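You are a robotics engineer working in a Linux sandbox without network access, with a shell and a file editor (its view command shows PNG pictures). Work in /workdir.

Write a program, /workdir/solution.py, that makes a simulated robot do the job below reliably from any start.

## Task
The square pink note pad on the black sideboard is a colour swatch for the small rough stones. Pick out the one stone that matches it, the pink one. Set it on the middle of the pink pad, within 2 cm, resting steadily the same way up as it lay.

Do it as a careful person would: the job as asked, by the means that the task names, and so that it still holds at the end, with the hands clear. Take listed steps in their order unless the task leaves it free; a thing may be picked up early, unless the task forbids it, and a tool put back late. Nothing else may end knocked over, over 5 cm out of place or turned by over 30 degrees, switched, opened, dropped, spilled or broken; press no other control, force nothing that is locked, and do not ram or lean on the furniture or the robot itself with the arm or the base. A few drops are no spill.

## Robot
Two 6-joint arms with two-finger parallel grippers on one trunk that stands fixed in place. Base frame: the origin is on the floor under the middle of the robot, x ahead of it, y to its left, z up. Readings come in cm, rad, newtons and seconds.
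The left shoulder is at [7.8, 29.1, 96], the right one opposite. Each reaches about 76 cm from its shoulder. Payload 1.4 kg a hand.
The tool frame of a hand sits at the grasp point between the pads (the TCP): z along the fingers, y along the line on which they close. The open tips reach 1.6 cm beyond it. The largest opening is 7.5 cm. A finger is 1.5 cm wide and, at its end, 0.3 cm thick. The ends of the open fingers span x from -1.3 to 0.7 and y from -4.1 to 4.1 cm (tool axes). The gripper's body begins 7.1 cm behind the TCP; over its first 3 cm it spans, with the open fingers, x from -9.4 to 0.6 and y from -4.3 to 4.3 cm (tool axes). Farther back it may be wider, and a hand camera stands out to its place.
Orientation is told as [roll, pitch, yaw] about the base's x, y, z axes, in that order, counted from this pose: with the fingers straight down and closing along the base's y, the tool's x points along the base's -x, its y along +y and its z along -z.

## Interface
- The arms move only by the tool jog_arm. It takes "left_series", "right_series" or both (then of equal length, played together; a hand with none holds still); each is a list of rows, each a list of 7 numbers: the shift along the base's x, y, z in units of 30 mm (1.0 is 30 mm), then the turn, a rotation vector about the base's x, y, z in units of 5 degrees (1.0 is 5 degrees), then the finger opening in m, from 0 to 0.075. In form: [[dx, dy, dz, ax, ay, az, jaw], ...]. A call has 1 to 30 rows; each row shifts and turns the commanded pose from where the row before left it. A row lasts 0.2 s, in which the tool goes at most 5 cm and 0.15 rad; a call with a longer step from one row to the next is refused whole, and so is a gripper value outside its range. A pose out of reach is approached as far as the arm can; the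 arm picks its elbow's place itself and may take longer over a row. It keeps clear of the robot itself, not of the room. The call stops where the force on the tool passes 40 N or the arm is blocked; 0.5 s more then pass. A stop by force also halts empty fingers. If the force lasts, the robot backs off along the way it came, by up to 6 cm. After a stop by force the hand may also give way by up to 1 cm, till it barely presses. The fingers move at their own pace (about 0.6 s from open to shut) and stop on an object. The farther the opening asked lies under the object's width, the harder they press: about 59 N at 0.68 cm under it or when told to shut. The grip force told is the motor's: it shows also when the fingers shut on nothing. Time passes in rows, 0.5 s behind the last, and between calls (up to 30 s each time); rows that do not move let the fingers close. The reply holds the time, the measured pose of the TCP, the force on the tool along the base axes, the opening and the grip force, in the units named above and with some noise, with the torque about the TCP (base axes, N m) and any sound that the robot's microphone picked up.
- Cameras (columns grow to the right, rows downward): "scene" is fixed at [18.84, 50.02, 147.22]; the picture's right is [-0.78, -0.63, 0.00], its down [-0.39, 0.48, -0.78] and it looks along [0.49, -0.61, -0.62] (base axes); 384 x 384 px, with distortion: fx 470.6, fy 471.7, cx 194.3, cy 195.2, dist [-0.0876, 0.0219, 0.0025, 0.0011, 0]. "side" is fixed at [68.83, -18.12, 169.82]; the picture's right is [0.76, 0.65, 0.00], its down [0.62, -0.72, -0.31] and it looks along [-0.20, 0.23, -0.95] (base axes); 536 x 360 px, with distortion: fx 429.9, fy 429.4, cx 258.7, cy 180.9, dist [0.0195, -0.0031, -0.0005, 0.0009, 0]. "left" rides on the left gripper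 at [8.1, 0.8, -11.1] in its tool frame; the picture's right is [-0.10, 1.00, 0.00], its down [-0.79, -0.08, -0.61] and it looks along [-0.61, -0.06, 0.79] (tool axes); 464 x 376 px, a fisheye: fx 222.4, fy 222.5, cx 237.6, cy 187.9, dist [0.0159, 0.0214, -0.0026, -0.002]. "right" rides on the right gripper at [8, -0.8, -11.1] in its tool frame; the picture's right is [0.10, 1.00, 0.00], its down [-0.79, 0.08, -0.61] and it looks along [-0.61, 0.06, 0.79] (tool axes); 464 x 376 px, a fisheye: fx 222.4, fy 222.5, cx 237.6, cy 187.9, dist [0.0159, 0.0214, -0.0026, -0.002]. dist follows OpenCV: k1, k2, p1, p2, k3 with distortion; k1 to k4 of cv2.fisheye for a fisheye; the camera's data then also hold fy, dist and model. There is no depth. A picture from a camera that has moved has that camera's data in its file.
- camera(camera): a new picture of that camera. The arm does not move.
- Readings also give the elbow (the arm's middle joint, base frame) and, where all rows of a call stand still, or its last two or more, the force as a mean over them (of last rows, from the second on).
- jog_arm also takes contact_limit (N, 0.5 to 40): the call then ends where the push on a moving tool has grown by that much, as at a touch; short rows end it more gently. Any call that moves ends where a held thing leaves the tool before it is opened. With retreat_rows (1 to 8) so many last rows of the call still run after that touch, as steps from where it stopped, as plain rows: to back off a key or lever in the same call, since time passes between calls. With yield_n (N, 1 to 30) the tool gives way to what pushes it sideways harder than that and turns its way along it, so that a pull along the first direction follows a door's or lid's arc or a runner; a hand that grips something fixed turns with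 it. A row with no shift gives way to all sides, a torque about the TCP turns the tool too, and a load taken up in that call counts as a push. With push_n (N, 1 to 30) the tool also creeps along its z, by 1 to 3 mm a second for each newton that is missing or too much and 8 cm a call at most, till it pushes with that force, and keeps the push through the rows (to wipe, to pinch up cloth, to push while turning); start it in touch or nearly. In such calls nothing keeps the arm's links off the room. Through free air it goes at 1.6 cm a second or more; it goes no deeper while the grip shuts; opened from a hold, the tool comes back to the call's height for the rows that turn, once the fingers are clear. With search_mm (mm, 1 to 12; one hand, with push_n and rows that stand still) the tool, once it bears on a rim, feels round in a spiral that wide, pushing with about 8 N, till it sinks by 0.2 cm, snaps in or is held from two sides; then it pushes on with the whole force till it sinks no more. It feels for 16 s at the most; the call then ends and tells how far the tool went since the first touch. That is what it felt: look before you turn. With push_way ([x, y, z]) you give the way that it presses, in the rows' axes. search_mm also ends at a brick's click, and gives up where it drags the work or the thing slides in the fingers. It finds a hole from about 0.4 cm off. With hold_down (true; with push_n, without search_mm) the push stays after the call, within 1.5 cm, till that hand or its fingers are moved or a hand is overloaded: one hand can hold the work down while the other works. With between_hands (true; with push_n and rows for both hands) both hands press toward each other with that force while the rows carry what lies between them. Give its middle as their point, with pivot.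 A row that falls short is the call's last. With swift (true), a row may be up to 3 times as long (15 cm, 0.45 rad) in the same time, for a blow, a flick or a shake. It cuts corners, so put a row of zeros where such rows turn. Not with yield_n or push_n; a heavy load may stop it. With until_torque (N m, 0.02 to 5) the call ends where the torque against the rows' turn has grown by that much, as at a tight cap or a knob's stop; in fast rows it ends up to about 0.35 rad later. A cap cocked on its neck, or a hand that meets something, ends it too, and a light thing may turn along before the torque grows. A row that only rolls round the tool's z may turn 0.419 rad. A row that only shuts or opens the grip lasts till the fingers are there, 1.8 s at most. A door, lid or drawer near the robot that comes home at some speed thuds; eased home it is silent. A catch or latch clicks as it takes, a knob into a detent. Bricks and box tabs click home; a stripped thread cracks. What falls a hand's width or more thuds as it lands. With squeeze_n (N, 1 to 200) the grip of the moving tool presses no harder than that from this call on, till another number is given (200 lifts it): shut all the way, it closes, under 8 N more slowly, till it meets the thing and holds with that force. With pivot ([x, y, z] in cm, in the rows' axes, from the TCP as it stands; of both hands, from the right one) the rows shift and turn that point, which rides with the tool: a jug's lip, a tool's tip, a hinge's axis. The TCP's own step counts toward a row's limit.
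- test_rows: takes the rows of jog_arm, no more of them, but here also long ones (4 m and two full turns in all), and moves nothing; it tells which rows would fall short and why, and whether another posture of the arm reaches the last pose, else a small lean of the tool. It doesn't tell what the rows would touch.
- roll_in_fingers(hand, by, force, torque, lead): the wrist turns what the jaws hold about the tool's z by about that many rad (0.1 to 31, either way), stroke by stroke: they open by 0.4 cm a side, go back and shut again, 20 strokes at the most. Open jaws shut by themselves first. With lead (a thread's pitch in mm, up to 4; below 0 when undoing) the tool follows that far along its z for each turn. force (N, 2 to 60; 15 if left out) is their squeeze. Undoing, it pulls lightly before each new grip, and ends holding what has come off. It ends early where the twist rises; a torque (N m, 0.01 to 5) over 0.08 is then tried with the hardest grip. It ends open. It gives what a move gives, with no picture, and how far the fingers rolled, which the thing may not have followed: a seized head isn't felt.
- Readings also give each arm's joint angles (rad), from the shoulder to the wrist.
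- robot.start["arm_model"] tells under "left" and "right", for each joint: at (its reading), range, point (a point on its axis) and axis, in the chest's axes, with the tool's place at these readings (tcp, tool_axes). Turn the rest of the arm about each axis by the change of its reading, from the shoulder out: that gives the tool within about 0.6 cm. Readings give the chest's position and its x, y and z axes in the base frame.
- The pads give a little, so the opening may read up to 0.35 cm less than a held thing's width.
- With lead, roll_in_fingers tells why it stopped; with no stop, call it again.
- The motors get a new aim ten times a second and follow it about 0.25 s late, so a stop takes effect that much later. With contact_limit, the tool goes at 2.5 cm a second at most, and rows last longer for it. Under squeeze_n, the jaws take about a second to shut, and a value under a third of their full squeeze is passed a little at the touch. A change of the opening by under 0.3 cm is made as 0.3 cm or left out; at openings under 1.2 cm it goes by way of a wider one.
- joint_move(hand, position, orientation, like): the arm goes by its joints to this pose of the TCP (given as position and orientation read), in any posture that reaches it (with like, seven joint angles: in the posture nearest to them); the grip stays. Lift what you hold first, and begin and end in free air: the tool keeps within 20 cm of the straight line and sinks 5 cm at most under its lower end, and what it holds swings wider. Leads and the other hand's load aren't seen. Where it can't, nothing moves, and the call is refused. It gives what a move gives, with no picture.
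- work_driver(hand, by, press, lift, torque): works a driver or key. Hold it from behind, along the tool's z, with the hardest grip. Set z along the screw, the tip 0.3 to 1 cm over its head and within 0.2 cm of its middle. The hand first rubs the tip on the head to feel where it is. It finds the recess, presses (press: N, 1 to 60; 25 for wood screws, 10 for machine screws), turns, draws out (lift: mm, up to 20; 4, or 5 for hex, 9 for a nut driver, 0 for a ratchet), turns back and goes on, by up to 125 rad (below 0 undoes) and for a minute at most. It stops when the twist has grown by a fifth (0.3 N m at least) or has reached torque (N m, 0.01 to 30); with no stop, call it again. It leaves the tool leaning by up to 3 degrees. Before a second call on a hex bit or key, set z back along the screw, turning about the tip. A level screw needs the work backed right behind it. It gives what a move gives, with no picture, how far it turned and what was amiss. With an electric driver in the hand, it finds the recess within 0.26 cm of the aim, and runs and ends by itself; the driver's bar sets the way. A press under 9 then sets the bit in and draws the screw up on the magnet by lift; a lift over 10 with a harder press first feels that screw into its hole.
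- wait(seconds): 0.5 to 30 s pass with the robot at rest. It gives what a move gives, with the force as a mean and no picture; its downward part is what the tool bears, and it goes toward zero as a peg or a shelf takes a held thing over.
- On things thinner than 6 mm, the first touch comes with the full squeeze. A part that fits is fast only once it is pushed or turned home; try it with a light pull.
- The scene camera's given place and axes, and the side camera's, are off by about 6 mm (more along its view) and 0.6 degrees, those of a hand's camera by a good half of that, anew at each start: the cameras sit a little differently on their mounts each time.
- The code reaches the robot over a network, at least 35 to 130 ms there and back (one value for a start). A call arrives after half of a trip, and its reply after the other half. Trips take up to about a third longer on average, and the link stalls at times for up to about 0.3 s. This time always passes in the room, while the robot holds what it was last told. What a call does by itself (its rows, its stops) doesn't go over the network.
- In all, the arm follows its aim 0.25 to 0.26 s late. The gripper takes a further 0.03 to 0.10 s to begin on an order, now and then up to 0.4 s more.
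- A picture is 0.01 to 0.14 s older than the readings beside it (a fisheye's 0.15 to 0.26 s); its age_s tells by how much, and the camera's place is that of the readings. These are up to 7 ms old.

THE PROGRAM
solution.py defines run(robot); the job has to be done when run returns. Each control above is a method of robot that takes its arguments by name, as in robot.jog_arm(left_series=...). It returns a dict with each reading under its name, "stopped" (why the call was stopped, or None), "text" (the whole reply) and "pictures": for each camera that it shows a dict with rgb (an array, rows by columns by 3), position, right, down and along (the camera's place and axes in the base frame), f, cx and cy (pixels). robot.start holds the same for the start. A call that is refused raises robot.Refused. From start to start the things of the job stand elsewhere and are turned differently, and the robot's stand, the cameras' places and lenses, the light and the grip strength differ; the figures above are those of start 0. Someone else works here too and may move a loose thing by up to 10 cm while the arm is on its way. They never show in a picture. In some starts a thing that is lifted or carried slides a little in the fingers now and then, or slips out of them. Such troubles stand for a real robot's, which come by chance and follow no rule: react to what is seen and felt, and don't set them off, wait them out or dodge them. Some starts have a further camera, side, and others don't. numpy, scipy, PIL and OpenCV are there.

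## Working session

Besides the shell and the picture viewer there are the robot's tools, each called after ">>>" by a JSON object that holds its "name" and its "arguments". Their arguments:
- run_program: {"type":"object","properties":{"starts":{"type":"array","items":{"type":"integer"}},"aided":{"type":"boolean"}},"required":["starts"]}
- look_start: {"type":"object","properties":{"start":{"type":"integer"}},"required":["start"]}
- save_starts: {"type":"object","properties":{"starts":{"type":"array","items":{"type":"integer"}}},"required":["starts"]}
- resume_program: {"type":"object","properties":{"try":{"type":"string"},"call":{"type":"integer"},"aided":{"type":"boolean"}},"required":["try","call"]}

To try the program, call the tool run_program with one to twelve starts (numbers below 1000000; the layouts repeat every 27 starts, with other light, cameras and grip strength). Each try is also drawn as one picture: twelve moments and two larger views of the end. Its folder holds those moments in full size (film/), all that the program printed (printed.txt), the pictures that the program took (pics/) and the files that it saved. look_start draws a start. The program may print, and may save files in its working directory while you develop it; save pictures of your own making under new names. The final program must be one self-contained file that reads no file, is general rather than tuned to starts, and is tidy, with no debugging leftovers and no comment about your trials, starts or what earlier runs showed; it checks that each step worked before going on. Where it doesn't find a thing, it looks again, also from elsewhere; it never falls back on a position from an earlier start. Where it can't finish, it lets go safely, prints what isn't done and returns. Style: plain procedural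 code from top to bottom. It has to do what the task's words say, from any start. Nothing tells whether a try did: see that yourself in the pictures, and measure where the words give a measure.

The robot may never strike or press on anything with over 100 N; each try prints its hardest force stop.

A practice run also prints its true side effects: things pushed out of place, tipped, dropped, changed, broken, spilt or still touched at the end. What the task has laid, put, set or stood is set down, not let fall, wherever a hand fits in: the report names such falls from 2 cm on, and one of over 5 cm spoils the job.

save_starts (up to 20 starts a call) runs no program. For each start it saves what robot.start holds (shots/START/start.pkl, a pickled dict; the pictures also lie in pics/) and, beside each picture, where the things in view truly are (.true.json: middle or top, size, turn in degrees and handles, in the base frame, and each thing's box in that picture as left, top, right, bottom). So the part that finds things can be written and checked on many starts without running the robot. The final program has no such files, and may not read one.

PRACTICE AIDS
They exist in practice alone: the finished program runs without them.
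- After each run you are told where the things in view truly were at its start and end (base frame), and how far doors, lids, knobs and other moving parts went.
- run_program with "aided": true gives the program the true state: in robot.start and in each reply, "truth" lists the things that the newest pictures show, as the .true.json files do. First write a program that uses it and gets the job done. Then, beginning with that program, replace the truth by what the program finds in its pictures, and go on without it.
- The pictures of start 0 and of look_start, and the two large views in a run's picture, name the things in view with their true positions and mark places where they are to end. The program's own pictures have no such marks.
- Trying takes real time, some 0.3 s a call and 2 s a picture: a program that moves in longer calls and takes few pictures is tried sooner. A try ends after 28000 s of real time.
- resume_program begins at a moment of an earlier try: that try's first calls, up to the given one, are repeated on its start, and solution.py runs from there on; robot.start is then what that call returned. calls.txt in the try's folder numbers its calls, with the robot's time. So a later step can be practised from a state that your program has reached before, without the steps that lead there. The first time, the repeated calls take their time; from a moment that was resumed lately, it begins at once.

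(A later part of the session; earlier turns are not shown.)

View /workdir/tmp_149.png

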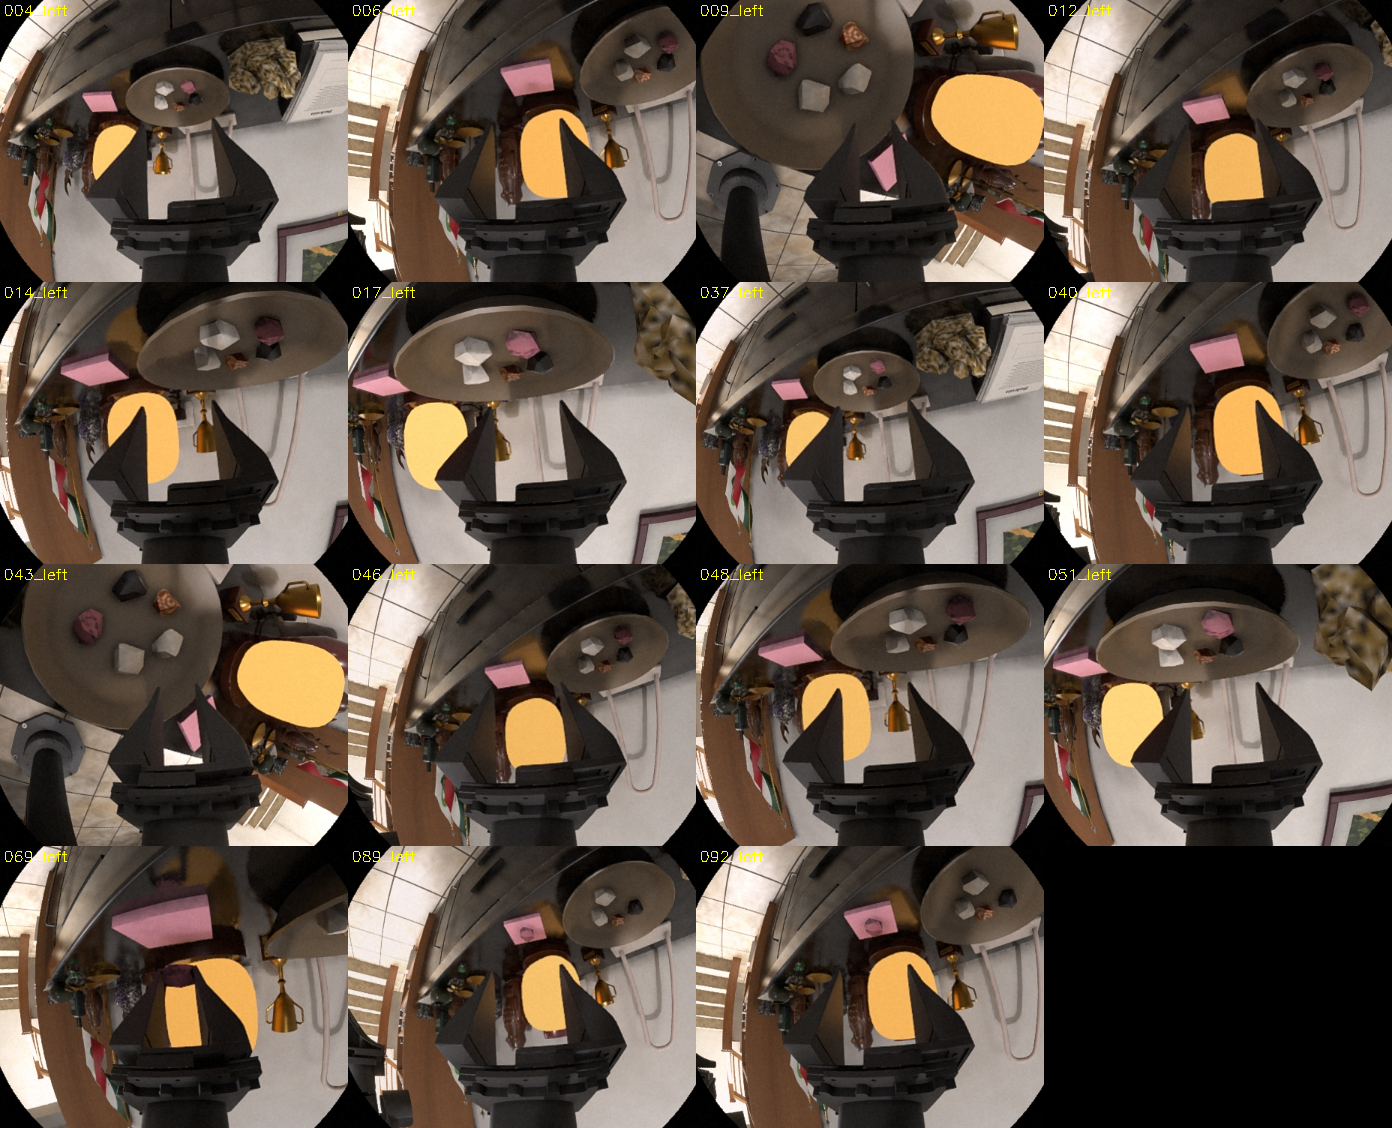

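View /workdir/tmp_152.png

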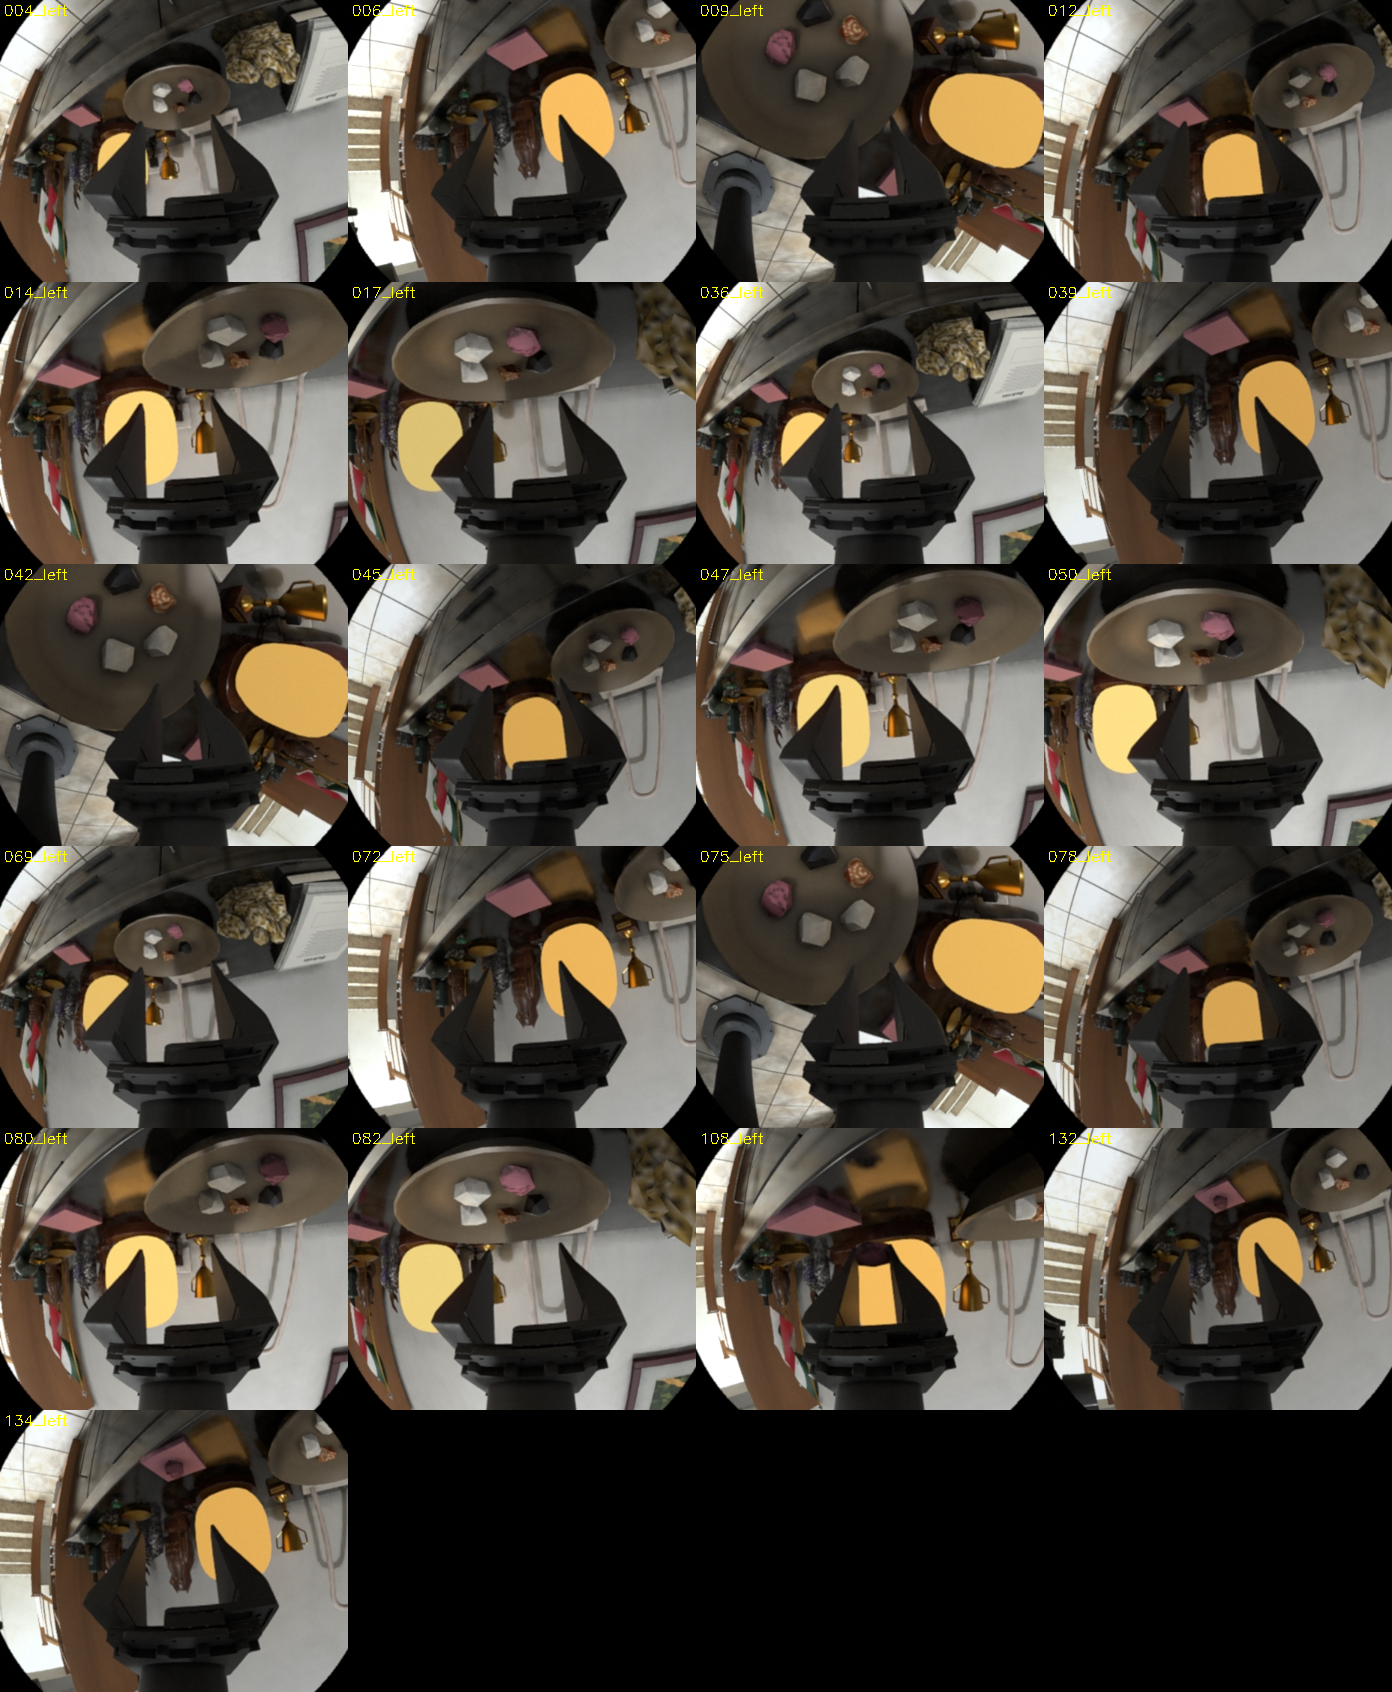

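View /workdir/tmp_157.png

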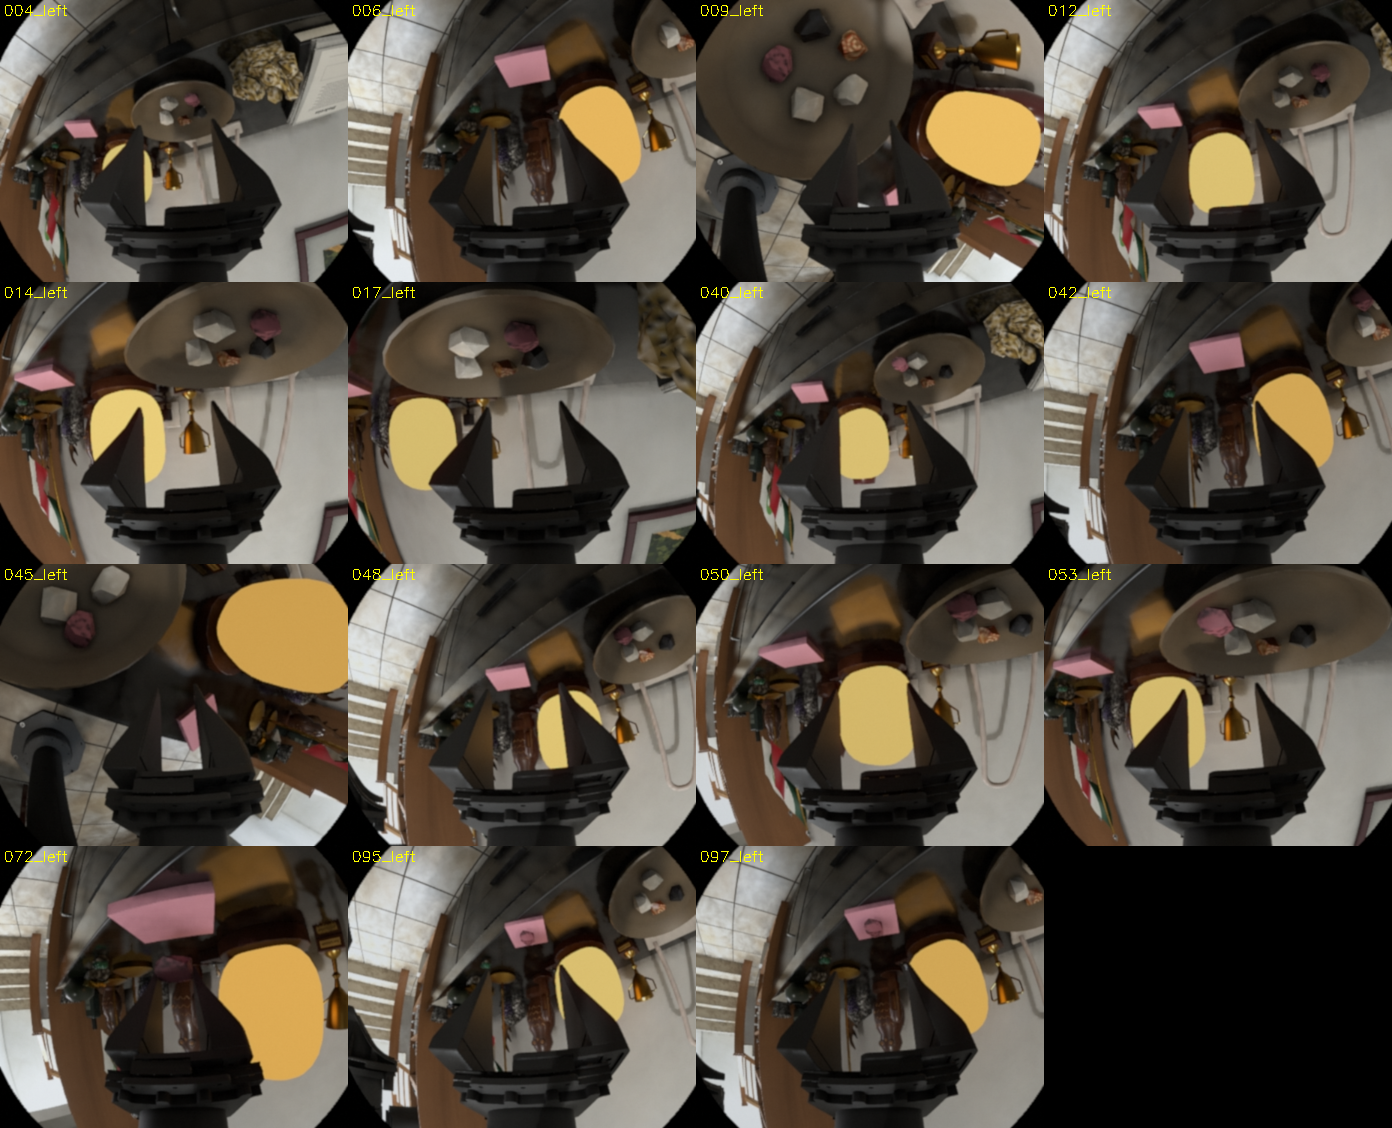

